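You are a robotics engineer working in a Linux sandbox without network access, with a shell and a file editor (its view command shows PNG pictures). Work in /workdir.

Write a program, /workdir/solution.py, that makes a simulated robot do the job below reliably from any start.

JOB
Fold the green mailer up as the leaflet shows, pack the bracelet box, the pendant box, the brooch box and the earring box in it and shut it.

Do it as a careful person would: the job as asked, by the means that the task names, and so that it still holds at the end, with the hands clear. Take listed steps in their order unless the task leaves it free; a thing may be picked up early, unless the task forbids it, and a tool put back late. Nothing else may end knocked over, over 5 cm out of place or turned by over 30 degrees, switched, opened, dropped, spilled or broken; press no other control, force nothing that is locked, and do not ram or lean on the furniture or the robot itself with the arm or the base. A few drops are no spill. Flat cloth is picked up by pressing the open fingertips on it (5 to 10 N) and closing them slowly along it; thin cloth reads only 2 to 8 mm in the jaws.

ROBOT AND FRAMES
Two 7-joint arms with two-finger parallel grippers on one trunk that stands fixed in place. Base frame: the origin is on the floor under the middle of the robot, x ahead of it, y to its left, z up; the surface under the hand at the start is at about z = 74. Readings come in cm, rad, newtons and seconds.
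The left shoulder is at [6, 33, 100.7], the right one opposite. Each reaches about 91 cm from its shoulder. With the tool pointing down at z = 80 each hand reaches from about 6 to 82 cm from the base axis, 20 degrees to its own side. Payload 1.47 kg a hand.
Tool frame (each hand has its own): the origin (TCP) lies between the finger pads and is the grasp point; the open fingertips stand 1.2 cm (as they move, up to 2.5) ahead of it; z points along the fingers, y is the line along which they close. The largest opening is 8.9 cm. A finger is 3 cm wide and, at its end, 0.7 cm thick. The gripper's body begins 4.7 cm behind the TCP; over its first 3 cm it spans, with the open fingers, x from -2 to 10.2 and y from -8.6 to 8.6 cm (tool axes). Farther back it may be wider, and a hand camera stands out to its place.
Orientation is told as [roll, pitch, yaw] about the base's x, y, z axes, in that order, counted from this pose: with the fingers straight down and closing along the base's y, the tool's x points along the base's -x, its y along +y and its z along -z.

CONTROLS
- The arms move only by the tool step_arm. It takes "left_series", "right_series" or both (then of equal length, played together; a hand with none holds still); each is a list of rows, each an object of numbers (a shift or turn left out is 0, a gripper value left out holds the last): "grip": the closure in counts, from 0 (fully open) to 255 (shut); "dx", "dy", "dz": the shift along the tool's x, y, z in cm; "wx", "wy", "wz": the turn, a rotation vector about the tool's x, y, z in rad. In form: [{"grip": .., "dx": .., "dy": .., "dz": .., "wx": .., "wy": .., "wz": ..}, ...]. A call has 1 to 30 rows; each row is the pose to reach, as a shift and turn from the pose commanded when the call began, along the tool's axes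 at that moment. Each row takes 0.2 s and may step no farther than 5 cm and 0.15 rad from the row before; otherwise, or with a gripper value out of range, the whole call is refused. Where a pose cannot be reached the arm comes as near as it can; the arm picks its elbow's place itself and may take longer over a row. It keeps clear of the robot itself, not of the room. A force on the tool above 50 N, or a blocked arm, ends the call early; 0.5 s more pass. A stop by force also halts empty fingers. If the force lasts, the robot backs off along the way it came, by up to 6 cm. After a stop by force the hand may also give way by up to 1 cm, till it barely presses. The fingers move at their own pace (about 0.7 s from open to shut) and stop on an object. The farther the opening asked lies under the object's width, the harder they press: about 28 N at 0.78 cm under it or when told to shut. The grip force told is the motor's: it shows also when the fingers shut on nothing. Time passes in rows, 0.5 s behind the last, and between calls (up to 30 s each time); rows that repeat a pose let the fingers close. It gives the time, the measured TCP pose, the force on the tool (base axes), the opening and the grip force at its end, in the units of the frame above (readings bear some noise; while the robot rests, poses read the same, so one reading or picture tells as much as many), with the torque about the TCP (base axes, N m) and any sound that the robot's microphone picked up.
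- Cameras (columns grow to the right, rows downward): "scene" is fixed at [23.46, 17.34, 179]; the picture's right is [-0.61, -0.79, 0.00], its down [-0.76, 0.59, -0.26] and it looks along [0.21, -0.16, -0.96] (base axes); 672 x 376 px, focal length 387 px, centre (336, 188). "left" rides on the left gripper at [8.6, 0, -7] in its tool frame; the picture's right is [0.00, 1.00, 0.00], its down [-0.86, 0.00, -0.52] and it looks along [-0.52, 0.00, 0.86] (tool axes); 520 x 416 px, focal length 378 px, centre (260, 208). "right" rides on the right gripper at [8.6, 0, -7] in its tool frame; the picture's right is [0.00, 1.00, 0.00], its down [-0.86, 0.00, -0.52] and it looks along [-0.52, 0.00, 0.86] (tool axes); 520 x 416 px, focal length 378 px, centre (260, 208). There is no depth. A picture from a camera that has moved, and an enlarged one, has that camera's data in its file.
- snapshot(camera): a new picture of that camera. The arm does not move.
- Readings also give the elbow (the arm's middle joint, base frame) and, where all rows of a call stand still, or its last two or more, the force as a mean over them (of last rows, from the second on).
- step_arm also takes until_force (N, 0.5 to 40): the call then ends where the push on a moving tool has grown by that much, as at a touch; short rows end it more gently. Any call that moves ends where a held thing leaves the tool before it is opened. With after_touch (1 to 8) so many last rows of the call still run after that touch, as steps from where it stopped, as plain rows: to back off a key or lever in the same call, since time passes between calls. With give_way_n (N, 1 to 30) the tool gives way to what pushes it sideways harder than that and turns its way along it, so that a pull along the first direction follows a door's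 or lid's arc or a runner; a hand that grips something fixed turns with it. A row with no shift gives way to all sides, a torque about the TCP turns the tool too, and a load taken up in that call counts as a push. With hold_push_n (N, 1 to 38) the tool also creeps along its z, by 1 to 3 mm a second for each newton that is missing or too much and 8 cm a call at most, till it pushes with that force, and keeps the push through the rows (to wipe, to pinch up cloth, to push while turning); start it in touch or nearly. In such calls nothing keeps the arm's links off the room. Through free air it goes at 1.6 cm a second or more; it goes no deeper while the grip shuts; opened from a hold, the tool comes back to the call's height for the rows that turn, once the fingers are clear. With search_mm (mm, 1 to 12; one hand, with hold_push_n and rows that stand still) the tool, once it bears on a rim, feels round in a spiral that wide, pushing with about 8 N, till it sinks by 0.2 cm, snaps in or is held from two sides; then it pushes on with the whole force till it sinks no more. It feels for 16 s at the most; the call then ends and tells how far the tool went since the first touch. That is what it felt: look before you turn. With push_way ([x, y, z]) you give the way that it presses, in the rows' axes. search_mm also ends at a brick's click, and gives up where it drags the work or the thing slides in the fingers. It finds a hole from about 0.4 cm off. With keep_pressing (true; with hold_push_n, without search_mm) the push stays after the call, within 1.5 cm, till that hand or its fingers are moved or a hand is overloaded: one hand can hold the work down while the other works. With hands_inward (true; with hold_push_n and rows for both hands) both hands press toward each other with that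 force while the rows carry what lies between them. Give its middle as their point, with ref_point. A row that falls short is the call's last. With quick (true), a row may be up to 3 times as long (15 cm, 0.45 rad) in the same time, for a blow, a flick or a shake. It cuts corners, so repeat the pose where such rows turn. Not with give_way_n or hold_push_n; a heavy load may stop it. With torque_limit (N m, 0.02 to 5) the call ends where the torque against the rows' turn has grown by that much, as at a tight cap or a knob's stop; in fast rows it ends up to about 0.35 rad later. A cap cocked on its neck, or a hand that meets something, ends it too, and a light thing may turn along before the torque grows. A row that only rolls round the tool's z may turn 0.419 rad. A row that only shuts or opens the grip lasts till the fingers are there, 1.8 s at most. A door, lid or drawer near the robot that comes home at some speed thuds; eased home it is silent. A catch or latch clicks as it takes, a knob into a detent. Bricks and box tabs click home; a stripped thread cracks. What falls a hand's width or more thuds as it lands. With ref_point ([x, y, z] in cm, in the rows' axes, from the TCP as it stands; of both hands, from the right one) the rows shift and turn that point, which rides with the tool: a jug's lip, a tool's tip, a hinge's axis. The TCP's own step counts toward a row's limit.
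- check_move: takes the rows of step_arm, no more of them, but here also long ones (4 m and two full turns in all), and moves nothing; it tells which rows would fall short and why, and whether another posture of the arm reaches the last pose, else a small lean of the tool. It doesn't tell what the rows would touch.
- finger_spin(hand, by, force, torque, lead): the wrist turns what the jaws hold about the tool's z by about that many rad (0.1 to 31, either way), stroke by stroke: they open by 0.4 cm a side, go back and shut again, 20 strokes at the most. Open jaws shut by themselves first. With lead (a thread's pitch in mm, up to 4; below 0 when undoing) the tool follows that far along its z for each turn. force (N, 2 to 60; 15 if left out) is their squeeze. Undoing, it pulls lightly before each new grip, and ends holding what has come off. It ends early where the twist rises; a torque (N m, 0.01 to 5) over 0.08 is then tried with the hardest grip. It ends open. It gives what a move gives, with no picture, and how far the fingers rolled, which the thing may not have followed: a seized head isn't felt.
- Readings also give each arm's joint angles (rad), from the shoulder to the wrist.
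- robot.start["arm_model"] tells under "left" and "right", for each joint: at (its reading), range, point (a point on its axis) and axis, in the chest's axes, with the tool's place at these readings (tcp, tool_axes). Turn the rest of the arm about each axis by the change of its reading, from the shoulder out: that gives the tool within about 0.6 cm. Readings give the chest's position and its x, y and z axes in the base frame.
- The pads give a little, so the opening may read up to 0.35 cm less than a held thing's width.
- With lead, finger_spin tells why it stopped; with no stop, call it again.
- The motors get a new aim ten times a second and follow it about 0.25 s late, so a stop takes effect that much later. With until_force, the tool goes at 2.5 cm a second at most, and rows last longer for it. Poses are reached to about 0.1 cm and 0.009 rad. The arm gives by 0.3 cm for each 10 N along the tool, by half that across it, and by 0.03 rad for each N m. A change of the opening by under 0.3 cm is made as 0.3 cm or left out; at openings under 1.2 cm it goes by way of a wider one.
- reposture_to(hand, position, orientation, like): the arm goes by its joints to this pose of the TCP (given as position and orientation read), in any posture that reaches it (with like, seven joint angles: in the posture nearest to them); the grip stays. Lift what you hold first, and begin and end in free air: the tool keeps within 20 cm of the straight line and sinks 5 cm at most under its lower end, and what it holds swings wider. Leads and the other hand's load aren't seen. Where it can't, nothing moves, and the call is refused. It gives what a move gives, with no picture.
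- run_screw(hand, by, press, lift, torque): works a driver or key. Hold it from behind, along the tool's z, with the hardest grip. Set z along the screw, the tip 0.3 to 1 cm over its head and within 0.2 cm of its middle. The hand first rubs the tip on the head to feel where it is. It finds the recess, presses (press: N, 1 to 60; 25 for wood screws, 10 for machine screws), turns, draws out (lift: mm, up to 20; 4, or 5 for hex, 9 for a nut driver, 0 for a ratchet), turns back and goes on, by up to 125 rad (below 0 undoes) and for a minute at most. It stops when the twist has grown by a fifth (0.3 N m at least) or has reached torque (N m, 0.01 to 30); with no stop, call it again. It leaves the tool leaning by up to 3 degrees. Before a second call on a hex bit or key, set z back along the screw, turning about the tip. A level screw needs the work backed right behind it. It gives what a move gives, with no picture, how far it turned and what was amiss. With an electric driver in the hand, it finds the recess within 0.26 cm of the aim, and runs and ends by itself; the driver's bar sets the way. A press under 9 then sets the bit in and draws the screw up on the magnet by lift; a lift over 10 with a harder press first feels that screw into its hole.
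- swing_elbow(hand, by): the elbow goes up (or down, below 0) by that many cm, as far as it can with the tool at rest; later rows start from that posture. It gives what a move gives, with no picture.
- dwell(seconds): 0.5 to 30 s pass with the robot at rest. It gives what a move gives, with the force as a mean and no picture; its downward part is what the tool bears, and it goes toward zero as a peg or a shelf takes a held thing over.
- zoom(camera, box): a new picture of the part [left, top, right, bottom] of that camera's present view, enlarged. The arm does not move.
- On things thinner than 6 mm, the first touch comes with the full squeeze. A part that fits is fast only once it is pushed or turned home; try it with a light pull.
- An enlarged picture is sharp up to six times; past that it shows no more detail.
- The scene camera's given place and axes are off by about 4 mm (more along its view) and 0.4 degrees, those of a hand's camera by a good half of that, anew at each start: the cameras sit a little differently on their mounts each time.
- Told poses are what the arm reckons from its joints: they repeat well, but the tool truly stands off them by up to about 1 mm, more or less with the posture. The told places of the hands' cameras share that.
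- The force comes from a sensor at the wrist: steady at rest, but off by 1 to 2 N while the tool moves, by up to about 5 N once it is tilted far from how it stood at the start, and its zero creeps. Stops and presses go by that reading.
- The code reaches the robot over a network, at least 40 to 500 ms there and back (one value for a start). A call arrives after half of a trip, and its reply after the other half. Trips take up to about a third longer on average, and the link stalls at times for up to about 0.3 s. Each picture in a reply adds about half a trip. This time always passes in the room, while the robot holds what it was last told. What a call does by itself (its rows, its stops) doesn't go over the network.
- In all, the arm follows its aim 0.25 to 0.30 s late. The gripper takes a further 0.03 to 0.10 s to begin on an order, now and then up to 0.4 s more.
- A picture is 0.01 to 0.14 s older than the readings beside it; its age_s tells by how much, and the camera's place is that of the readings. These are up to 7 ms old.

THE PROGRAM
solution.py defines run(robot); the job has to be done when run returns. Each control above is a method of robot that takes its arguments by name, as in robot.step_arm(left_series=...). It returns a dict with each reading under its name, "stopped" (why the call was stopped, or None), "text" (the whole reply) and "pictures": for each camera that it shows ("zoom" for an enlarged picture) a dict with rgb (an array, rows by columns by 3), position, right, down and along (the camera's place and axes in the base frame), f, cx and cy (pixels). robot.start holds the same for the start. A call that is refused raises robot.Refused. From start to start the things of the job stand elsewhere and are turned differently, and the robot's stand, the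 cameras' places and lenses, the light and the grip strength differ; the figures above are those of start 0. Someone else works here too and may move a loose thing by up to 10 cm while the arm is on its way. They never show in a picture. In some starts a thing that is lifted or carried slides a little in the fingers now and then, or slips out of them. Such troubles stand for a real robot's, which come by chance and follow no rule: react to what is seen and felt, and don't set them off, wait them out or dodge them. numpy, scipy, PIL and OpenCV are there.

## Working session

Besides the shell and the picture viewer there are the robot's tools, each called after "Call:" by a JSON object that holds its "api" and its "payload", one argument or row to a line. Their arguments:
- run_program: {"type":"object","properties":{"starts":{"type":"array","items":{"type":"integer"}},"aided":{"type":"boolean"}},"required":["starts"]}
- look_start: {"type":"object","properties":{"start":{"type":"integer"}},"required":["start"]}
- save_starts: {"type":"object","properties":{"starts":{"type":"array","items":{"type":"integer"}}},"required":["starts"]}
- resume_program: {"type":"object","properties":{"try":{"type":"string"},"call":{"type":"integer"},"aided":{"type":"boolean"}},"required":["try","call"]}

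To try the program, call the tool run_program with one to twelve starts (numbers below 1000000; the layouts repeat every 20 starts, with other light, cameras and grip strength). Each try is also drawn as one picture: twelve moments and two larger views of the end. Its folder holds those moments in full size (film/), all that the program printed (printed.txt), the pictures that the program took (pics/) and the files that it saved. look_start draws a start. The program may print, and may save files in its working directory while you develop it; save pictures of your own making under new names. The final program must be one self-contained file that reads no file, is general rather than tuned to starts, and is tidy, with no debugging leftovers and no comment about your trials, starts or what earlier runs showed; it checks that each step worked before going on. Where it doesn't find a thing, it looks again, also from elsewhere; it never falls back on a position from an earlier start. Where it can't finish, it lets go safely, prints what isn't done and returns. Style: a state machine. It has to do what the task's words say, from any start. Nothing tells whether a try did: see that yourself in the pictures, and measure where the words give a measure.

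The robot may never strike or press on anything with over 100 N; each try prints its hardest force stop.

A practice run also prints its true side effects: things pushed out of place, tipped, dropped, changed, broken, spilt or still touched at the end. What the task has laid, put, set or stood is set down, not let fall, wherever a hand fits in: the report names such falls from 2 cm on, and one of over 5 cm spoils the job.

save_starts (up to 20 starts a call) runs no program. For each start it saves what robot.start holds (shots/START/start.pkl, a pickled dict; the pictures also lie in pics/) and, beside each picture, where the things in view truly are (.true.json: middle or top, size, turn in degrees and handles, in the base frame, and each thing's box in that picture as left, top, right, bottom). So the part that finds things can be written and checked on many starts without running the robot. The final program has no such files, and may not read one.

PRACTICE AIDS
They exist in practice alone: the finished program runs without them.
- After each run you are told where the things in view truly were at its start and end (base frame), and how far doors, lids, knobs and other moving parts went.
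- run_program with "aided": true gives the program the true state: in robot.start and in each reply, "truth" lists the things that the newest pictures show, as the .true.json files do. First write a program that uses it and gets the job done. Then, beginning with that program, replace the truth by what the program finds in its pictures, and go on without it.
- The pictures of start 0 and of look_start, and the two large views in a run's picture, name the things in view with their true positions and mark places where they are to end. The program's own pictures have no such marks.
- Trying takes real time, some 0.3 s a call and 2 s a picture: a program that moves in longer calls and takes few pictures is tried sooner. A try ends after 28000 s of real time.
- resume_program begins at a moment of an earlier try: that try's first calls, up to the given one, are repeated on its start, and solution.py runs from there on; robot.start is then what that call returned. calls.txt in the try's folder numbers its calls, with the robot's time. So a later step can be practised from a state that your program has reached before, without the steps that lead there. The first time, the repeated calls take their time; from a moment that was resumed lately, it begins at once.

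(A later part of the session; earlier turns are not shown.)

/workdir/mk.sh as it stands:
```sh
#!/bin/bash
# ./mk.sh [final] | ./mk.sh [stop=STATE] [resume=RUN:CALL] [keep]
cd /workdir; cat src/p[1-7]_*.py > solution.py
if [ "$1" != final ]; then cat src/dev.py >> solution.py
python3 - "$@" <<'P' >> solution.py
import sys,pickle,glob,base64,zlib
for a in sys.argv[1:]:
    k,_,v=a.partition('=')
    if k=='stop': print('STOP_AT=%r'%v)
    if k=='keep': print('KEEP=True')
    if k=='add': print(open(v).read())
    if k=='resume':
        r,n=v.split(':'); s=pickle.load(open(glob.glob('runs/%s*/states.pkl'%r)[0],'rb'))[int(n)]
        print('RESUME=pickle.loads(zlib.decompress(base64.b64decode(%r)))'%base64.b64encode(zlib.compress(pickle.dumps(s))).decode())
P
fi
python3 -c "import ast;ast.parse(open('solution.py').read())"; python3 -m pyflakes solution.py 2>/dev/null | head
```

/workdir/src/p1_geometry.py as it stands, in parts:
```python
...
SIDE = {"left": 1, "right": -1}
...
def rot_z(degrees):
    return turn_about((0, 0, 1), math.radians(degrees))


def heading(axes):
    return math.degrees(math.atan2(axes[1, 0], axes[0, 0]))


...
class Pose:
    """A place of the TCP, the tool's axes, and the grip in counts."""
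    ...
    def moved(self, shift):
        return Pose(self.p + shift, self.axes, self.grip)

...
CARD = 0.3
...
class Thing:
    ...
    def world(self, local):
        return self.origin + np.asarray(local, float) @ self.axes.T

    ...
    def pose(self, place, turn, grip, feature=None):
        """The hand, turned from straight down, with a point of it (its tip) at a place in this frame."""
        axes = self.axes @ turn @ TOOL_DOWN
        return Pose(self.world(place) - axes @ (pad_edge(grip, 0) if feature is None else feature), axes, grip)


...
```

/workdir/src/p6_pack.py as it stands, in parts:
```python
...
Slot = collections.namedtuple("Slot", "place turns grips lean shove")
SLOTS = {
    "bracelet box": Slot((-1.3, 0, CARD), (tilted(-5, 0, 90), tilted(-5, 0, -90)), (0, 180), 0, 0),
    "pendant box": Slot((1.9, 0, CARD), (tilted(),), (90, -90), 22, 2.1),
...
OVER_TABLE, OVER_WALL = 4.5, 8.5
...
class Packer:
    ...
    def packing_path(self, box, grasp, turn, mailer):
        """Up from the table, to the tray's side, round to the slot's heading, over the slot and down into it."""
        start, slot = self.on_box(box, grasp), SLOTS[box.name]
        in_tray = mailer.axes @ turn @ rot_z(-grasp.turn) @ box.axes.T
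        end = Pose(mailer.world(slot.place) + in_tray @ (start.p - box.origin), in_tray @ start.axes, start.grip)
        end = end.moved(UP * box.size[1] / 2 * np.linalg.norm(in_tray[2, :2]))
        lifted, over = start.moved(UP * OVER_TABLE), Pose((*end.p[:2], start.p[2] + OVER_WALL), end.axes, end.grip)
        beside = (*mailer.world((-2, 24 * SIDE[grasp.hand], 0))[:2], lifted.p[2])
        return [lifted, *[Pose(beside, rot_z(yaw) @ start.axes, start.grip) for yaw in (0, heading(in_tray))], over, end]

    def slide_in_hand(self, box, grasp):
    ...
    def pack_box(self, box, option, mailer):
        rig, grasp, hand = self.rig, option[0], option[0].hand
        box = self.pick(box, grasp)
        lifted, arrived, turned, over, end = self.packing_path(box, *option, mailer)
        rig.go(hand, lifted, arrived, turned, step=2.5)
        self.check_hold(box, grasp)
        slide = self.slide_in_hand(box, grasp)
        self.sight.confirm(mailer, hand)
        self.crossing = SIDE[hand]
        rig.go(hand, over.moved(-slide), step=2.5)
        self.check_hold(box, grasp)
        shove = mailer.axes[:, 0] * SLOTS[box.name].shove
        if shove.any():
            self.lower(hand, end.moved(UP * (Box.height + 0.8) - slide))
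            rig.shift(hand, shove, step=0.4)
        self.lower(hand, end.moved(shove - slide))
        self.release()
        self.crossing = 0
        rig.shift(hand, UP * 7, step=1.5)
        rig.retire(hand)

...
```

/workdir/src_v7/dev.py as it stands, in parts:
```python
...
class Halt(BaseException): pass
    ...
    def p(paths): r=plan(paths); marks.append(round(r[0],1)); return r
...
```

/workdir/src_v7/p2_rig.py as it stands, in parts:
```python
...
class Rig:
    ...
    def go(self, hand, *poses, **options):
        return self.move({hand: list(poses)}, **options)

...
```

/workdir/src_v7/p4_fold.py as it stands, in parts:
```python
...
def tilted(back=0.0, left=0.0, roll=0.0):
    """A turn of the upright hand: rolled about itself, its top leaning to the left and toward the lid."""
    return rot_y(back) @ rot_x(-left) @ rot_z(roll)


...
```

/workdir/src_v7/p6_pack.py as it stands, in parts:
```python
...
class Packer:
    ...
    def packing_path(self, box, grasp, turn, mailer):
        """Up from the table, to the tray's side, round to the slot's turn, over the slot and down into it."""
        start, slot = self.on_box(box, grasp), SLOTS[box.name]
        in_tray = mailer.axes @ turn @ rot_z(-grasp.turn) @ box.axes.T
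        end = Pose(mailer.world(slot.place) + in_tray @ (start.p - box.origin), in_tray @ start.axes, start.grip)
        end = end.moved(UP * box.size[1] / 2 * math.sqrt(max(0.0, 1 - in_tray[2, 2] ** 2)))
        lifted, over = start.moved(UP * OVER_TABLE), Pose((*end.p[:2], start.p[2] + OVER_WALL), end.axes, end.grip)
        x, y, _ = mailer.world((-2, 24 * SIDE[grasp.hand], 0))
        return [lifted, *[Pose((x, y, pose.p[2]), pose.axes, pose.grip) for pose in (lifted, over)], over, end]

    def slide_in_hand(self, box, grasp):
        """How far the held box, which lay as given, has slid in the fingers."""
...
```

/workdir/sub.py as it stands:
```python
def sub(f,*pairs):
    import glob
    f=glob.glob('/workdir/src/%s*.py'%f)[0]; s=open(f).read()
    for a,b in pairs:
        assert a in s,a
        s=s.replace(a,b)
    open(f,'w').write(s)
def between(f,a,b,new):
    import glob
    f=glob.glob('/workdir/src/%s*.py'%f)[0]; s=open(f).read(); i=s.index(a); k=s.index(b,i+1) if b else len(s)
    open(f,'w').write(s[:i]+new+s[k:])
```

```bash
cd /workdir && cat > ed.py <<'E'
exec(open('sub.py').read())
sub('p6',
('Slot((-1.3, 0, CARD), (tilted(-5, 0, 90)','Slot((-1.5, 0, CARD), (tilted(-5, 0, 90)'),
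('''"""Up from the table, to the tray's side, round to the slot's heading, over the slot and down into it."""''',
 '''"""Up from the table, to the tray's side, round to the slot's heading, up, over the wall and down into the slot."""'''),
('''        beside = (*mailer.world((-2, 24 * SIDE[grasp.hand], 0))[:2], lifted.p[2])
        return [lifted, *[Pose(beside, rot_z(yaw) @ start.axes, start.grip) for yaw in (0, heading(in_tray))], over, end]
''','''        x, y, _ = mailer.world((-2, 24 * SIDE[grasp.hand], 0))
        turned = Pose(lifted.p, rot_z(heading(in_tray)) @ start.axes, start.grip)
        return [lifted, *[Pose((x, y, pose.p[2]), pose.axes, pose.grip) for pose in (lifted, turned, over)], over, end]
'''),
('lifted, arrived, turned, over, end = self.packing_path','lifted, arrived, turned, raised, over, end = self.packing_path'),
('rig.go(hand, over.moved(-slide), step=2.5)','rig.go(hand, raised, over.moved(-slide), step=2.5)'))
E
python3 ed.py && ./mk.sh
cat src/p4*.py src/p5*.py; cat t26.py | head -60
```

```text
# ----------------------------------------------------------------------------- folding

def tilted(back=0.0, left=0.0, roll=0.0):
    """A turn of the upright hand: rolled about itself, its top leaning to the left and toward the lid."""
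    return rot_y(back) @ rot_x(-left) @ rot_z(roll)


def span(first, last, pitch):
    return np.linspace(first, last, math.ceil(abs(last - first) / pitch) + 1)


SIDES_AND_ROLLS = [(side, roll * side) for roll in (-1, 1) for side in (1, -1)]


class Folder:
    """The moves that fold the mailer. self.mailer tells where it is believed to lie."""

    def __init__(self, rig, sight):
        self.rig, self.sight, self.mailer, self.roll = rig, sight, None, 1

    def local(self, hand, feature):
        return self.mailer.local(self.rig.pose(hand).point(feature))

    def shift(self, hand, *shifts, step=2.0):
        """Moves a hand from where it truly is by shifts in the mailer's frame."""
        self.rig.sync(hand)
        places = np.cumsum(shifts, axis=0) @ self.mailer.axes.T
        self.rig.go(hand, *[self.rig.aims[hand].moved(p) for p in places], step=step)
        self.rig.sync(hand)

    def come_first(self, hand, pose, gap):
        """Brings a hand over the mailer while nothing holds that, and looks whether it is still there."""
        self.rig.come(hand, pose, gap)
        self.sight.confirm(self.mailer, hand)

    def hold_down(self, hand, pose, force, gap=4.0):
        """Presses the mailer onto the table and keeps it so."""
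        self.come_first(hand, pose, gap)
        self.rig.go(hand, pose.moved(UP * 2), pose.moved(UP * 0.6), step=1.5)
        self.rig.push(hand, force, -UP, keep_pressing=True)

    def let_up(self, hand):
        self.shift(hand, UP * 1.5, step=0.5)
        self.rig.retire(hand)

    def pinch(self, hand, what, least=0.15, most=0.8):
        self.rig.grip(hand, SHUT)
        if not least < self.rig.width(hand) < most:
            raise Trouble(f"the fingers read {self.rig.width(hand):.2f} cm on {what}")

    def draw_to(self, hand, goal):
        """Slides the mailer, which the hand grips, to another place."""
        pose, turn = self.rig.aims[hand], goal.axes @ self.mailer.axes.T
        self.rig.go(hand, Pose(goal.world(self.mailer.local(pose.p)), turn @ pose.axes, pose.grip), step=1.5, turn=0.07)
        self.mailer = self.mailer.placed(*goal.origin[:2], goal.yaw)

    # The back crease is broken in from the front: the base is swung up while the back wall is held flat.

    def swung(self, side, angle, radius, lean, grip=OPEN, finger=1, off=0.0):
        """The lifting hand at the front wall while the base is swung up by an angle."""
        place = (WALL_X - radius * cos(angle) + off * sin(angle), 3.5 * side, radius * sin(angle) + off * cos(angle))
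        return self.mailer.pose(place, tilted(-lean, 0, 90 * self.roll), grip, pad_edge(grip, finger * self.roll))

    def carrying(self, mailer, side, base=0.0, wall=70.0):
        """The hand that holds the front wall, with the base swung up by an angle."""
        hinge = vec(WALL_X - 2 * WALL_X * cos(base), 3.5 * side, 0.15 + 0.3 * cos(base) + 2 * WALL_X * sin(base))
        return mailer.pose(hinge + 2.7 * vec(-cos(wall), 0, sin(wall)), tilted(wall - 90, 0, 90 * self.roll), SHUT)

    def swing_paths(self, option, goal):
        side, self.roll = option
        hold = self.mailer.pose((8.4, side, 0.6), tilted(0, -47 * side, 180), SHUT)
        rows = ((0, 18, 3.5), (32, 17, 3.5), (24, 21.5, 3.5), (22, 21, 20), (0, 17, 20), (45, 17, 20), (70, 14, 20), (80, 14, 10))
        carry = [self.carrying(self.mailer, side, 45), self.carrying(self.mailer, side), self.carrying(goal, side),
                 self.carrying(goal.shifted(-3, 0), side, wall=58).moved(UP * 4)]
        return {HAND[-side]: [hold], HAND[side]: [self.swung(side, *row) for row in rows] + carry}

    def lift_edge(self, hand, first, last, force):
        """Takes the front edge up along its arc by the friction of a pad that is pushed against it."""
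        outward, angles = -self.mailer.axes[:, 0], span(first, last, 32)
        for start, end in zip(angles, angles[1:]):
            pose, middle = self.rig.aims[hand], (start + end) / 2
            arc = [pose.moved(17.2 * (outward * (cos(a) - cos(start)) + UP * (sin(a) - sin(start))))
                   for a in span(start, end, 2.2)[1:]]
            self.rig.push(hand, force, -outward * cos(middle) - UP * sin(middle), arc)

    def lift_base(self, side):
        """Lifts the front edge far enough to leave it standing off the table."""
        rig, hand, inward = self.rig, HAND[side], self.mailer.axes[:, 0]
        rig.come(hand, self.swung(side, 0, 17.9, 3.5), 0.7)
        rig.go(hand, self.swung(side, 0, 17.9, 3.5, off=-0.08), step=0.3)
        rig.push(hand, 10, inward, rows=10)
        miss = self.local(hand, pad_edge(OPEN, self.roll))[0] + 11.52
        if abs(miss) > 0.8:
            raise Trouble("the finger has missed the mailer's front edge")
        self.mailer = self.mailer.shifted(miss, 0)
        self.lift_edge(hand, 0, 32, 10)
        self.shift(hand, vec(-5, 0, 0))

    def scoop_front_wall(self, side):
        """Takes the raised edge on a pad, swings the base up and grips the front wall."""
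        rig, hand, inward = self.rig, HAND[side], self.mailer.axes[:, 0]
        rig.go(hand, self.swung(side, 22, 21, 20), self.swung(side, 0, 18, 20, off=2.5))
        rig.go(hand, self.swung(side, 0, 17.8, 20, off=0.2), step=0.6)
        rig.push(hand, 4, inward, rows=12)
        self.lift_edge(hand, 7, 47, 4)
        rig.go(hand, self.swung(side, 55, 14.8, 20), self.swung(side, 63, 14.3, 20), self.swung(side, 70, 14, 20), step=1.2)
        rig.go(hand, *[self.swung(side, 70, 14, 20, grip) for grip in (50, 100, 150, 200, 230, SHUT)])
        self.pinch(hand, "the front wall")

    def lay_and_square(self, side, goal):
        """Lays the base down again, draws the mailer to its working place and lets go."""
        rig, hand = self.rig, HAND[side]
        rig.go(hand, *[self.carrying(self.mailer, side, a) for a in span(52, 0, 7)])
        rig.go(hand, *[self.carrying(self.mailer.towards(goal, t), side) for t in span(0, 1, 0.07)])
        self.mailer = self.mailer.towards(goal, 1)
        rig.go(hand, self.carrying(goal, side, wall=58))
        rig.go(hand, *[goal.pose((-7.3 - 0.5 * k, 3.5 * side, 2.6 - 0.3 * k), tilted(-32, 0, 90 * self.roll), grip,
                                 pad_edge(grip, self.roll)) for k, grip in enumerate((230, 190, 150, 110, 70))])
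        self.shift(hand, vec(-2.5, 0, -0.3), vec(-0.5, 0, 4))
        rig.retire(hand)

    def break_back_crease(self, goal):
        rig = self.rig
        option = rig.choose(SIDES_AND_ROLLS, lambda o: self.swing_paths(o, goal))
        side = option[0]
        self.hold_down(HAND[-side], self.swing_paths(option, goal)[HAND[-side]][0], 28)
        self.lift_base(side)
        self.scoop_front_wall(side)
        rig.go(HAND[side], *[self.swung(side, a, 14, 90 - a, SHUT, 0, 0.15) for a in (74, 78, 82, 76, 70)],
               *[self.carrying(self.mailer, side, a) for a in (64, 58)])
        self.let_up(HAND[-side])
        self.lay_and_square(side, goal)

    # A crease springs back by about 60 degrees, so the long walls are folded that far past upright.

    def on_wall(self, end, y, angle, radius, back, left=0.0):
        """The shut hand with an edge of its tip on the outside of the front (-1) or back (1) wall."""
        place = (end * (WALL_X + radius * cos(angle) + 0.15 * sin(angle)), y, 0.15 + radius * sin(angle) - 0.15 * cos(angle))
        return self.mailer.pose(place, tilted(back, left, 90 * self.roll), SHUT, self.pressing_edge(end))

    def pressing_edge(self, end):
        return vec(0, end * self.roll * 0.7, tip_ahead(SHUT))

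    def press_wall(self, hand, end, y, back, angle):
        """Presses a wall that is folded far over on, until its measured angle is the one asked."""
        rig, aim, reached = self.rig, 133.0, 133.0
        for _ in range(7):
            aim += min(10.0, angle - reached + 0.5)
            rig.go(hand, self.on_wall(end, y, aim, 5.1, back), step=0.3)
            x, _, z = self.local(hand, self.pressing_edge(end))
            reached = math.degrees(math.atan2(z - 0.15, end * x - WALL_X)) - 1.5
            if reached > angle - 0.7 or np.linalg.norm(rig.force(hand)) > 34:
                break
        rig.go(hand, *[self.on_wall(end, y, a, 5.1, back) for a in span(aim, 130, 5)])

    def on_flap(self, side, grip=20):
        return self.mailer.pose((0, 17.4 * side, CARD + 0.3), tilted(0, 14 * side, -90 * side), grip)

    def rock_onto_base(self):
        """Tips a mailer that has come to rest on its lid back onto its base."""
        side = self.rig.choose((-1, 1), lambda s: {HAND[s]: [self.on_flap(s, SHUT)]})
        self.hold_down(HAND[side], self.on_flap(side, SHUT), 10, 7)
        self.mailer = self.mailer.folded({"base": 0.0})
        self.let_up(HAND[side])

    def back_wall_path(self, option):
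        """From behind the tuck flap's edge up and over, then down the lid to the back wall."""
        side, self.roll, lean = option

        def at(angle, radius):
            back, left = np.interp(angle, (60, 130), (-8, 8)), np.interp(angle, (50, 100), (lean * side, 0))
            return self.on_wall(1, -2.0 * side, angle, radius, back, left).moved(UP * np.interp(angle, (25, 60, 68), (-2.3, -1.3, 0)))
        start = min(self.mailer.folds["back"], 60)
        path = [at(start, 23.8).moved(UP * -1.3)]
        path += [at(a, np.interp(a, (60, 68, 90), (22.2, 20.6, 19.5))) for a in span(start + 5, 133, 6)]
        return path + [at(133, r) for r in (15, 10, 5.1)]

    def raise_back_wall(self, angle):
        rig = self.rig
        option = rig.choose([(*o, lean) for lean in (0, 20, 38) for o in SIDES_AND_ROLLS],
                            lambda o: {HAND[-o[0]]: [self.on_flap(-o[0])], HAND[o[0]]: self.back_wall_path(o)[::3]})
        side, hand, path = option[0], HAND[option[0]], self.back_wall_path(option)
        self.hold_down(HAND[-side], self.on_flap(-side), 36)
        rig.come(hand, path[0])
        rig.go(hand, path[0], step=1.5)
        rig.go(hand, *path[1:-3])
        rig.go(hand, *path[-3:], step=2.5)
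        self.press_wall(hand, 1, -2.0 * side, 8, angle)
        rig.go(hand, *path[:-16:-1])
        rig.retire(hand)
        self.let_up(HAND[-side])

    def near_holder(self, side):
        """Where the front wall is pushed: as near the holding hand as the camera allows, lest the mailer spin."""
        return -side * (6.8 if self.roll == -side else 3.5)

    def front_wall_path(self, option):
        side, self.roll = option

        def at(angle, radius=5.1):
            return self.on_wall(-1, self.near_holder(side), angle, radius, np.interp(angle, (40, 110), (-32, -18)))
        return [at(10, 8.5)] + [at(a) for a in span(14, 133, 8)]

    def raise_front_wall(self, angle):
        rig = self.rig
        option = rig.choose(SIDES_AND_ROLLS,
                            lambda o: {HAND[-o[0]]: [self.on_flap(-o[0])], HAND[o[0]]: self.front_wall_path(o)[::4]})
        side, hand, path = option[0], HAND[option[0]], self.front_wall_path(option)
        self.hold_down(HAND[-side], self.on_flap(-side), 36)
        rig.come(hand, path[0])
        rig.go(hand, *path, step=1.5)
        self.press_wall(hand, -1, self.near_holder(side), -18, angle)
        rig.go(hand, *path[:-9:-1])
        self.shift(hand, vec(-1.5, 0, 0))
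        rig.retire(hand)
        self.let_up(HAND[-side])

    def on_front_wall(self, mailer, option, z, width):
        (side, roll), lean = option, self.mailer.folds["front"] - 90
        return mailer.pose((-WALL_X + z * sin(lean), 3.5 * side, z), tilted(lean, 0, 90 * roll), grip_for(width))

    def slide_to(self, goal):
        """Draws the mailer to another place by its upright front wall."""
        rig = self.rig
        option = rig.choose(SIDES_AND_ROLLS, lambda o: {HAND[o[0]]: [self.on_front_wall(m, o, 4, 4) for m in (self.mailer, goal)]})
        hand = HAND[option[0]]
        self.come_first(hand, self.on_front_wall(self.mailer, option, 8, 4), 1)
        rig.go(hand, *[self.on_front_wall(self.mailer, option, 4, width) for width in (4, 2, 1)], step=1.5)
        self.pinch(hand, "the front wall")
        self.draw_to(hand, goal)
        rig.grip(hand, grip_for(3))
        rig.go(hand, self.on_front_wall(goal, option, 8, 3), step=1.5)
        rig.retire(hand)

    # The ears are pushed at their feet, where the push does not bend the wall that they hang on.

    def on_base(self, side):
        """The shut hand of one side with its tip on the base."""
        return self.mailer.pose((-0.7, 3.0 * side, CARD + 0.25), tilted(-4, 14 * side), SHUT)

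    def ear_path(self, end, side):
        def at(a):
            radius = np.interp(a, (30, 90), (4.2, 4.8)) if a <= 90 else 1.9 / sin(a)
            x = WALL_X - radius * sin(a) + 0.15 * cos(a) + (1.45 if a <= 90 else -1.45)
            y = 9.49 + radius * cos(a) + 0.15 * sin(a) + 0.33
            back = np.interp(a, (60, 140), (0, -12)) if end > 0 else 0
            return self.mailer.pose((end * x, side * y, 1.15 - back / 40), tilted(back, 50 * side), SHUT)
        outward = self.mailer.axes[:, 1] * side
        return [at(-65).moved(outward * 5), at(-65)] + [at(a) for a in (*span(-48, 90, 14), *span(110, 150, 10))]

    def fold_ears(self, side):
        rig, hand, outward = self.rig, HAND[side], self.mailer.axes[:, 1] * side
        hold, paths = self.on_base(-side), [self.ear_path(end, side) for end in (-1, 1)]
        rig.choose([0], lambda _: {HAND[-side]: [hold], hand: paths[0][::5] + paths[1][::5]})
        self.hold_down(HAND[-side], hold, 30, 8)
        rig.come(hand, paths[0][0])
        for path in paths:
            rig.go(hand, path[0].moved(UP * 2), *path[:13], step=1.5)
            rig.go(hand, *path[13:], step=1.0)
            rig.go(hand, path[12], path[12].moved(outward * 8 + UP * 2), step=2.0)
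        rig.retire(hand)
        self.let_up(HAND[-side])

    # A side flap is lifted, stood up and rolled over by the inner finger; the outer finger then backs the wall.

    def at_flap(self, side, y, z, lean, width=8.9, back=0.0, finger=1, x=-0.3):
        """The hand at a side flap, placed by the pad of its outer (1) or inner (-1) finger."""
        grip = grip_for(width)
        return self.mailer.pose((x, y * side, z), tilted(back, lean * side), grip, pad_edge(grip, finger * side))

    def raising_path(self, side):
        """From under the flap's edge to the top of the upright outer wall."""
        path = [self.at_flap(side, y, z, 25, x=0) for y, z in ((21.3, 0.5), (21.1, 1.6), (20.5, 2.7), (19.5, 3.7), (18.2, 4.8))]
        return path + [self.at_flap(side, WALL_Y + r * cos(a), 0.15 + r * sin(a), 25, 8.9, -a / 11) for a, r in
                       ((40, 9.0), (52, 8.5), (62, 8.1), (72, 7.8), (81, 7.5), (89, 7.25))]

    def rolling_path(self, side):
        """The outer finger pushes the flap over; the inner one then takes its place and curls it down."""
        over = ((9.2, 7.3, 25, 8.9), (8.3, 7.2, 23, 8.2), (7.4, 7.0, 21, 6.5), (6.6, 6.8, 19, 4.5), (5.8, 6.9, 16, 2.5),
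                (5.8, 6.9, 16, 0), (5.6, 6.9, -5, 0))
        down = ((84, 3.8, 15, 6.0), (86, 3.8, 15, 4.7), (96, 3.8, 12, 4.6), (111, 3.8, 8, 4.4), (127, 4.1, 3, 4.1),
                (142, 4.7, 0, 3.7), (151, 5.4, 0, 3.4), (158, 5.8, 0, 3.0))
        return ([self.at_flap(side, *row, -8) for row in over] + [self.at_flap(side, 5.5, 7.0, -5, w, -8, -1) for w in (2, 4, 6)]
                + [self.at_flap(side, 9.3 - r * sin(a), 6.3 + r * cos(a), lean, w, -8, -1) for a, r, lean, w in down])

    def side_paths(self, side):
        """The raising and the rolling path; both are shorter for a flap that was rolled and has sprung out again."""
        folds = self.mailer.folds
        if folds["top", side] + folds["inner", side] < 60:
            return self.raising_path(side), self.rolling_path(side)
        if folds["outer", side] < 25:
            raise Trouble("the rolled flap lies too low to be taken up")
        start = min(folds["outer", side] - 14, 60)
        arc = [(start, 6.0), (start, 6.0)] + [(a, 5.0) for a in span(start, 88, 9)]
        return ([self.at_flap(side, WALL_Y + r * cos(a), 0.15 + r * sin(a), 25, 8.9, -a / 11) for a, r in arc],
                self.rolling_path(side)[11:])

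    def on_side_wall(self, side, y, z, width, x=-0.3):
        return self.mailer.pose((x, side * y, z), tilted(-8), grip_for(width))

    def pinch_ears(self, side):
        """Takes both ears of one side by their tips, so high that taking them to the floor draws the long walls upright."""
        rig, hand = self.rig, HAND[side]
        lean = 89.7 - np.dot(sorted(self.mailer.folds[wall] for wall in ("front", "back")), (0.3, 0.7))
        z = 0.5 + 5.0 * sin(np.clip(lean, 1, 15))
        self.come_first(hand, self.on_side_wall(side, 9.6, 7.5, 3.6, 0), 1)
        rig.go(hand, *[self.on_side_wall(side, y, z, w, 0.25) for y, w in ((9.6, 3.6), (9.6, 2.4), (9.5, 1.2), (9.45, 0))], step=1.5)
        self.pinch(hand, "the ears")

    def let_go_side(self, side, width):
        self.rig.grip(HAND[side], grip_for(width))
        self.shift(HAND[side], UP * 8)
        self.rig.retire(HAND[side])

    def raise_flap(self, side, path):
        """If the flap lies flat, the hand on the far side lifts the mailer, so that a pad gets under its edge."""
        rig, hand, outward = self.rig, HAND[side], self.mailer.axes[:, 1] * side
        if self.mailer.folds["outer", side] < 15:
            rig.come(hand, path[0].moved(outward * 2), 1.0)
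            rig.move({hand: [path[0].moved(outward * 2)], HAND[-side]: [rig.aims[HAND[-side]].moved(UP * 1.9)]}, step=0.5)
            rig.go(hand, path[0], step=0.7)
            rig.shift(HAND[-side], UP * -1.9, step=0.6)
        else:
            rig.come(hand, path[1].moved(outward * 1.5))
            rig.go(hand, path[1].moved(outward * 1.5), step=1.5)
        rig.go(hand, *path[1:], step=1.0)

    def lock_side(self, side):
        """Squeezes the double wall at its foot, drags it down and presses on its ridge; True if the tabs click."""
        rig, hand = self.rig, HAND[side]
        rig.go(hand, *[self.on_side_wall(side, *row) for row in ((8.95, 0.9, 2.2), (9.3, 1.0, 1.5), (9.5, 1.15, 0), (9.5, 1.2, 0))], step=0.5)
        clicked = rig.heard("click")
        self.pinch(hand, "the side wall", 0.6, 1.4)
        rig.push(hand, 28, -UP)
        clicked |= rig.heard("click")
        rig.grip(hand, grip_for(3))
        clicked |= rig.heard("click")
        rig.go(hand, self.on_side_wall(side, 9.5, 9.5, 3), step=1.5)
        rig.go(hand, *[self.on_side_wall(side, 9.5, z, 0) for z in (7.8, 6.9)], step=0.6)
        rig.push(hand, 21, -UP)
        clicked |= rig.heard("click")
        rig.go(hand, self.on_side_wall(side, 9.5, 7.8, 0), step=1)
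        rig.retire(hand)
        return clicked

    def loosen_flap(self, side):
        """Stands a flap up and lets it sink back; once the other side is finished, the ears would hold it flat."""
        rig, hand = self.rig, HAND[side]
        rig.choose([0], lambda _: {HAND[-side]: [self.on_side_wall(-side, 10, 2, 0)], hand: self.raising_path(side)[::3]})
        self.pinch_ears(-side)
        self.raise_flap(side, self.raising_path(side))
        rig.go(hand, *self.raising_path(side)[:3:-1])
        self.shift(hand, vec(0, 2 * side, 0), UP * 8)
        rig.retire(hand)
        self.let_go_side(-side, 3.6)

    def fold_side(self, side, goal):
        """The far hand takes its ears or its finished wall, draws the mailer to a place and holds it there."""
        rig, holder, finished = self.rig, HAND[-side], self.mailer.folds["top", -side] > 70
        hold = self.on_side_wall(-side, 10, 2, 0)
        rig.choose([0], lambda _: {holder: [hold, hold.moved(goal.origin - self.mailer.origin)]})
        if finished:
            self.come_first(holder, self.on_side_wall(-side, 9.5, 7.6, 4), 1)
            rig.go(holder, *[self.on_side_wall(-side, 9.5, 2.6, width) for width in (4, 2)], step=1.5)
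            self.pinch(holder, "the side wall", 0.6, 1.4)
        else:
            self.pinch_ears(-side)
        self.draw_to(holder, goal)
        raising, rolling = self.side_paths(side)
        rig.choose([0], lambda _: {HAND[side]: raising[::3] + rolling[::4]})
        self.raise_flap(side, raising)
        force = 15 if finished else 20
        rig.push(holder, force, -UP, rows=8 if finished else 20, keep_pressing=True)
        rig.go(HAND[side], *rolling, step=1.0)
        rig.shift(holder, UP * 0.04 * force)  # Ears that are pressed down make the long walls jam the inner wall.
        clicked = self.lock_side(side)
        self.let_go_side(-side, 3.4)
        return clicked

    def clear_rim(self, side):
        """Pushes into the tray whatever lies across the top of a side wall."""
        rig, hand, path = self.rig, HAND[side], [self.on_side_wall(side, y, 6.6, 0, -1.2) for y in (17, 6)]
        rig.choose([0], lambda _: {hand: path})
        rig.come(hand, path[0])
        rig.go(hand, path[0], step=1.0)
        rig.go(hand, path[1], step=2.8)
        rig.retire(hand)

    # The lid stands upright on the back wall; its wings are pushed round like the ears.

    def on_front_corner(self, side, z=3.2, width=0.0):
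        return self.mailer.pose((-2.7 + (3.2 - z) * 0.27, side * 9.5, z), tilted(-15), grip_for(width))

    def clamp_tray(self, side):
        rig, hand = self.rig, HAND[side]
        self.come_first(hand, self.on_front_corner(side, 7, 3.2), 1)
        rig.go(hand, *[self.on_front_corner(side, z, width) for z, width in ((7, 3.2), (3.2, 3.2), (3.2, 2))], step=1.5)
        self.pinch(hand, "the side wall", 0.6, 1.4)
        rig.shift(hand, UP * -0.2)

    def free_tray(self, side):
        rig, hand = self.rig, HAND[side]
        rig.grip(hand, grip_for(3.0))
        rig.go(hand, self.on_front_corner(side, 8, 3.0), step=1.5)
        rig.retire(hand)

    def wing_path(self, side):
        outward = self.mailer.axes[:, 1] * side
        places = [(9.6, 12.6), (7.3, 12.6), (5.5, 12.6), (4.0, 12.2), (2.9, 11.4), (2.2, 10.3), (2.1, 9.0), (2.2, 7.8),
                  (2.5, 6.6), (3.0, 5.4), (3.8, 4.6), (4.6, 4.6)]
        path = [self.mailer.pose((x, side * y, 12.0), rot_z(side * np.interp(y, (6, 11), (20, 0))) @ tilted(0, 70 * side, 180), SHUT)
                for x, y in places]
        return [path[0].moved(outward * 3)] + path

    def fold_wing(self, side):
        rig, hand, path = self.rig, HAND[side], self.wing_path(side)
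        rig.choose([0], lambda _: {HAND[-side]: [self.on_front_corner(-side)], hand: path[::3]})
        self.clamp_tray(-side)
        rig.come(hand, path[0])
        rig.go(hand, *path, step=1.2)
        rig.go(hand, path[9], path[7], path[6].moved(self.mailer.axes[:, 1] * side * 7), step=2)
        rig.retire(hand)
        self.free_tray(-side)

    # The tuck flap is broken in between the fingers, then held doubled over while the lid swings down.

    def at_tuck(self, side, lid, tuck, along, lean, width, finger=0, outward=0, y=4.5, roll=1):
        """The hand's tip (0), rear pad (1) or front pad (-1) on the tuck flap, or on the lid where along is below 0."""
        corner = vec(WALL_X - LID * sin(lid), y * side, LID_HINGE + LID * cos(lid))
        angle, grip = lid + (tuck if along > 0 else 0), grip_for(width)
        place = corner + along * vec(-sin(angle), 0, cos(angle)) + abs(finger) * CARD / 2 * vec(cos(angle), 0, sin(angle))
        return self.mailer.pose(place, tilted(-lean, outward * side, 90 * side * roll), grip, pad_edge(grip, -finger * side * roll))

    def break_tuck(self, side):
        rig, hand = self.rig, HAND[side]
        path = [self.at_tuck(side, -t / 8, t, 2.6, t * 7 / 8, 0, 0, 65, 5.2, -1) for t in span(0, 118, 7)]
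        first = path[0].with_grip(grip_for(5))
        rig.choose([0], lambda _: {HAND[-side]: [self.on_front_corner(-side)], hand: path[::4]})
        self.clamp_tray(-side)
        rig.come(hand, first.moved(first.axes[:, 2] * -6), 1)
        rig.go(hand, first, first.with_grip(grip_for(2)), step=1.5)
        self.pinch(hand, "the tuck flap")
        rig.go(hand, *path[1:])
        rig.go(hand, *path[:8:-1])
        rig.grip(hand, grip_for(3))
        rig.shift(hand, rig.aims[hand].axes[:, 2] * -11)
        rig.retire(hand)
        self.free_tray(-side)

    def doubling_path(self, side):
        return [self.at_tuck(side, 0, tuck, along, -15, width, -1) for tuck, along, width in
                ((45, 4.3, 5.5), (55, 4.2, 5.5), (65, 4.1, 5.5), (75, 4.0, 5.5), (85, 3.9, 5.5), (97, 3.7, 5.2),
                 (110, 3.5, 4.5), (122, 3.5, 3.9), (132, 3.5, 3.0), (134, 3.5, 2.75))]

    def shutting_path(self, side):
        path = [self.at_tuck(side, a, 134, -2.9, a - 15, 2.75, 1) for a in span(0, 68, 5)]
        path += [self.at_tuck(side, 68, 0, -2.9, lean, w, 1) for lean, w in ((40, 3.0), (27, 3.7), (15, 4.7), (8, 6))]
        return path + [self.on_lid(side, a) for a in span(72, 88, 4)]

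    def on_lid(self, side, angle):
        return self.at_tuck(side, angle, 0, -2.9, 8, 6, 1)

    def swing_lid(self, side):
        """Brings the lid down with its flaps inside the tray."""
        rig, hand = self.rig, HAND[side]
        doubling, shutting = self.doubling_path(side), self.shutting_path(side)
        rig.choose([0], lambda _: {HAND[-side]: [self.on_front_corner(-side)], hand: doubling[::3]})
        self.clamp_tray(-side)
        rig.come(hand, doubling[0])
        rig.go(hand, *doubling, step=1.0)
        self.free_tray(-side)
        for k in range(0, len(shutting), 2):
            rig.go(hand, *shutting[k:k + 2], step=1.0)
            if np.linalg.norm(rig.force(hand)) > 22:
                rig.go(hand, *shutting[k::-1])
                raise Trouble("the lid jams")

    def come_onto_lid(self, side):
        """Takes a lid that stands ajar the rest of its way down."""
        path = [self.on_lid(side, a) for a in span(min(self.mailer.folds["lid"], 84) - 4, 88, 4)]
        self.rig.choose([0], lambda _: {HAND[side]: path[::3]})
        self.come_first(HAND[side], path[0], 2)
        self.rig.go(HAND[side], *path, step=0.8)

    def press_lid(self, side):
        """Presses the lid home; the finger's height tells whether it is."""
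        hand = HAND[side]
        self.rig.push(hand, 10, -UP)
        height = self.local(hand, pad_edge(self.rig.pose(hand).grip, -side))[2]
        self.let_up(hand)
        if height > LID_HINGE + 0.35:
            raise Trouble("the lid does not go all the way down")
exec(open('/workdir/sim.py').read())
# random box layouts on real table maps: clear + break-in + pack planning
RUNS={0:'075_start0',1:'075_start1',2:'075_start2',3:'075_start3',4:'075_start4',5:'075_start5',7:'075_start7',8:'075_start8',6:'066_start6',9:'066_start9'}
for f in glob.glob('runs/0[89]*/states.pkl')+glob.glob('runs/07[6-9]*/states.pkl'):
    if min(pickle.load(open(f,'rb')))<12: RUNS[int(f.split('start')[1].split('/')[0])%20]=f.split('/')[1]
TRUE={}; IN=set(); LAST=[None]
Sight.box_in=lambda s,name,views: TRUE[name]
Sight.in_tray=lambda s,name,m: name in IN
Sight.find_mailer=lambda s,g,*a: g
_sp=Packer.shifting_path
def sp(s,box,grasp,place): LAST[0]=place; return _sp(s,box,grasp,place)
Packer.shifting_path=sp
_sb=Packer.shift_box
def sb(s,box,*a): _sb(s,box,*a); TRUE[box.name]=LAST[0]; EV.append('%s>%.0f,%.0f,%+.0f'%(box.name[:3],*LAST[0].origin[:2],LAST[0].yaw-box.yaw))
Packer.shift_box=sb
_pb=Packer.pack_box
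def pb(s,box,*a): _pb(s,box,*a); IN.add(box.name); EV.append(box.name[:3].upper())
Packer.pack_box=pb
def trial(i,seed):
    rng=np.random.default_rng(seed); j0=job_of(RUNS[i]+'/',30); j=Job(Fake(i)); j.let_go(); j.sight.table=t=j0.sight.table; IN.clear(); EV.clear(); TRUE.clear()
    m=true_mailer(i)
    if seed: m=m.placed(*m.origin[:2],rng.uniform(-38,38))
    for n,b in j0.packer.boxes.items():
        b=b or Box(n,(*truth(i)[n]['centre'][:2],TABLE),0)
        for k in range(999 if seed else 0):
            c=b.placed(rng.uniform(25,78),m.origin[1]+rng.uniform(12,40)*(1 if n[:3] in('bra','ear') else -1),rng.uniform(0,180))
            u=t.under([c],2)
            if not (u&(~t.free|t.under([m,*TRUE.values()],0))).any() and c.origin[1]<WALL[i]-15: b=c; break
        TRUE[n]=b
    desc=' '.join('%s %.0f,%.0f,%.0f'%(n[:3],*b.origin[:2],b.yaw) for n,b in TRUE.items())
    Sight.survey=lambda s,n: (m,dict(TRUE)); j.survey(); t0=time.time(); bad=0
    for k in range(10):
        r=step(j,'clear',j.clear,show=False); bad+=r=='fail'
        if r is State.BREAK_IN or bad>1: break
    bad+=step(j,'break',j.folder.break_back_crease,j.flat_place,show=False)=='fail'; EV.append('B%.1f'%max(MARKS[0]))
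    j.folder.mailer=j.bench.folded({**dict.fromkeys([*flap(1),*flap(-1),*EARS,'front','back'],90.)})
    for k in range(20):
        r=step(j,'pack',j.pack,show=False); bad+=r=='fail'
        if r is State.LID_FLAPS or bad>2: break
    if bad or not seed: print(i,seed,'M%.0f'%m.yaw,desc if bad else '','|',*EV,'%.0fs'%(time.time()-t0),flush=True)
EV=[]
if __name__=='__main__':
    for seed in eval(sys.argv[1]):
        for i in (eval(sys.argv[2]) if len(sys.argv)>2 else sorted(RUNS)): trial(i,seed and seed*100+i)
```

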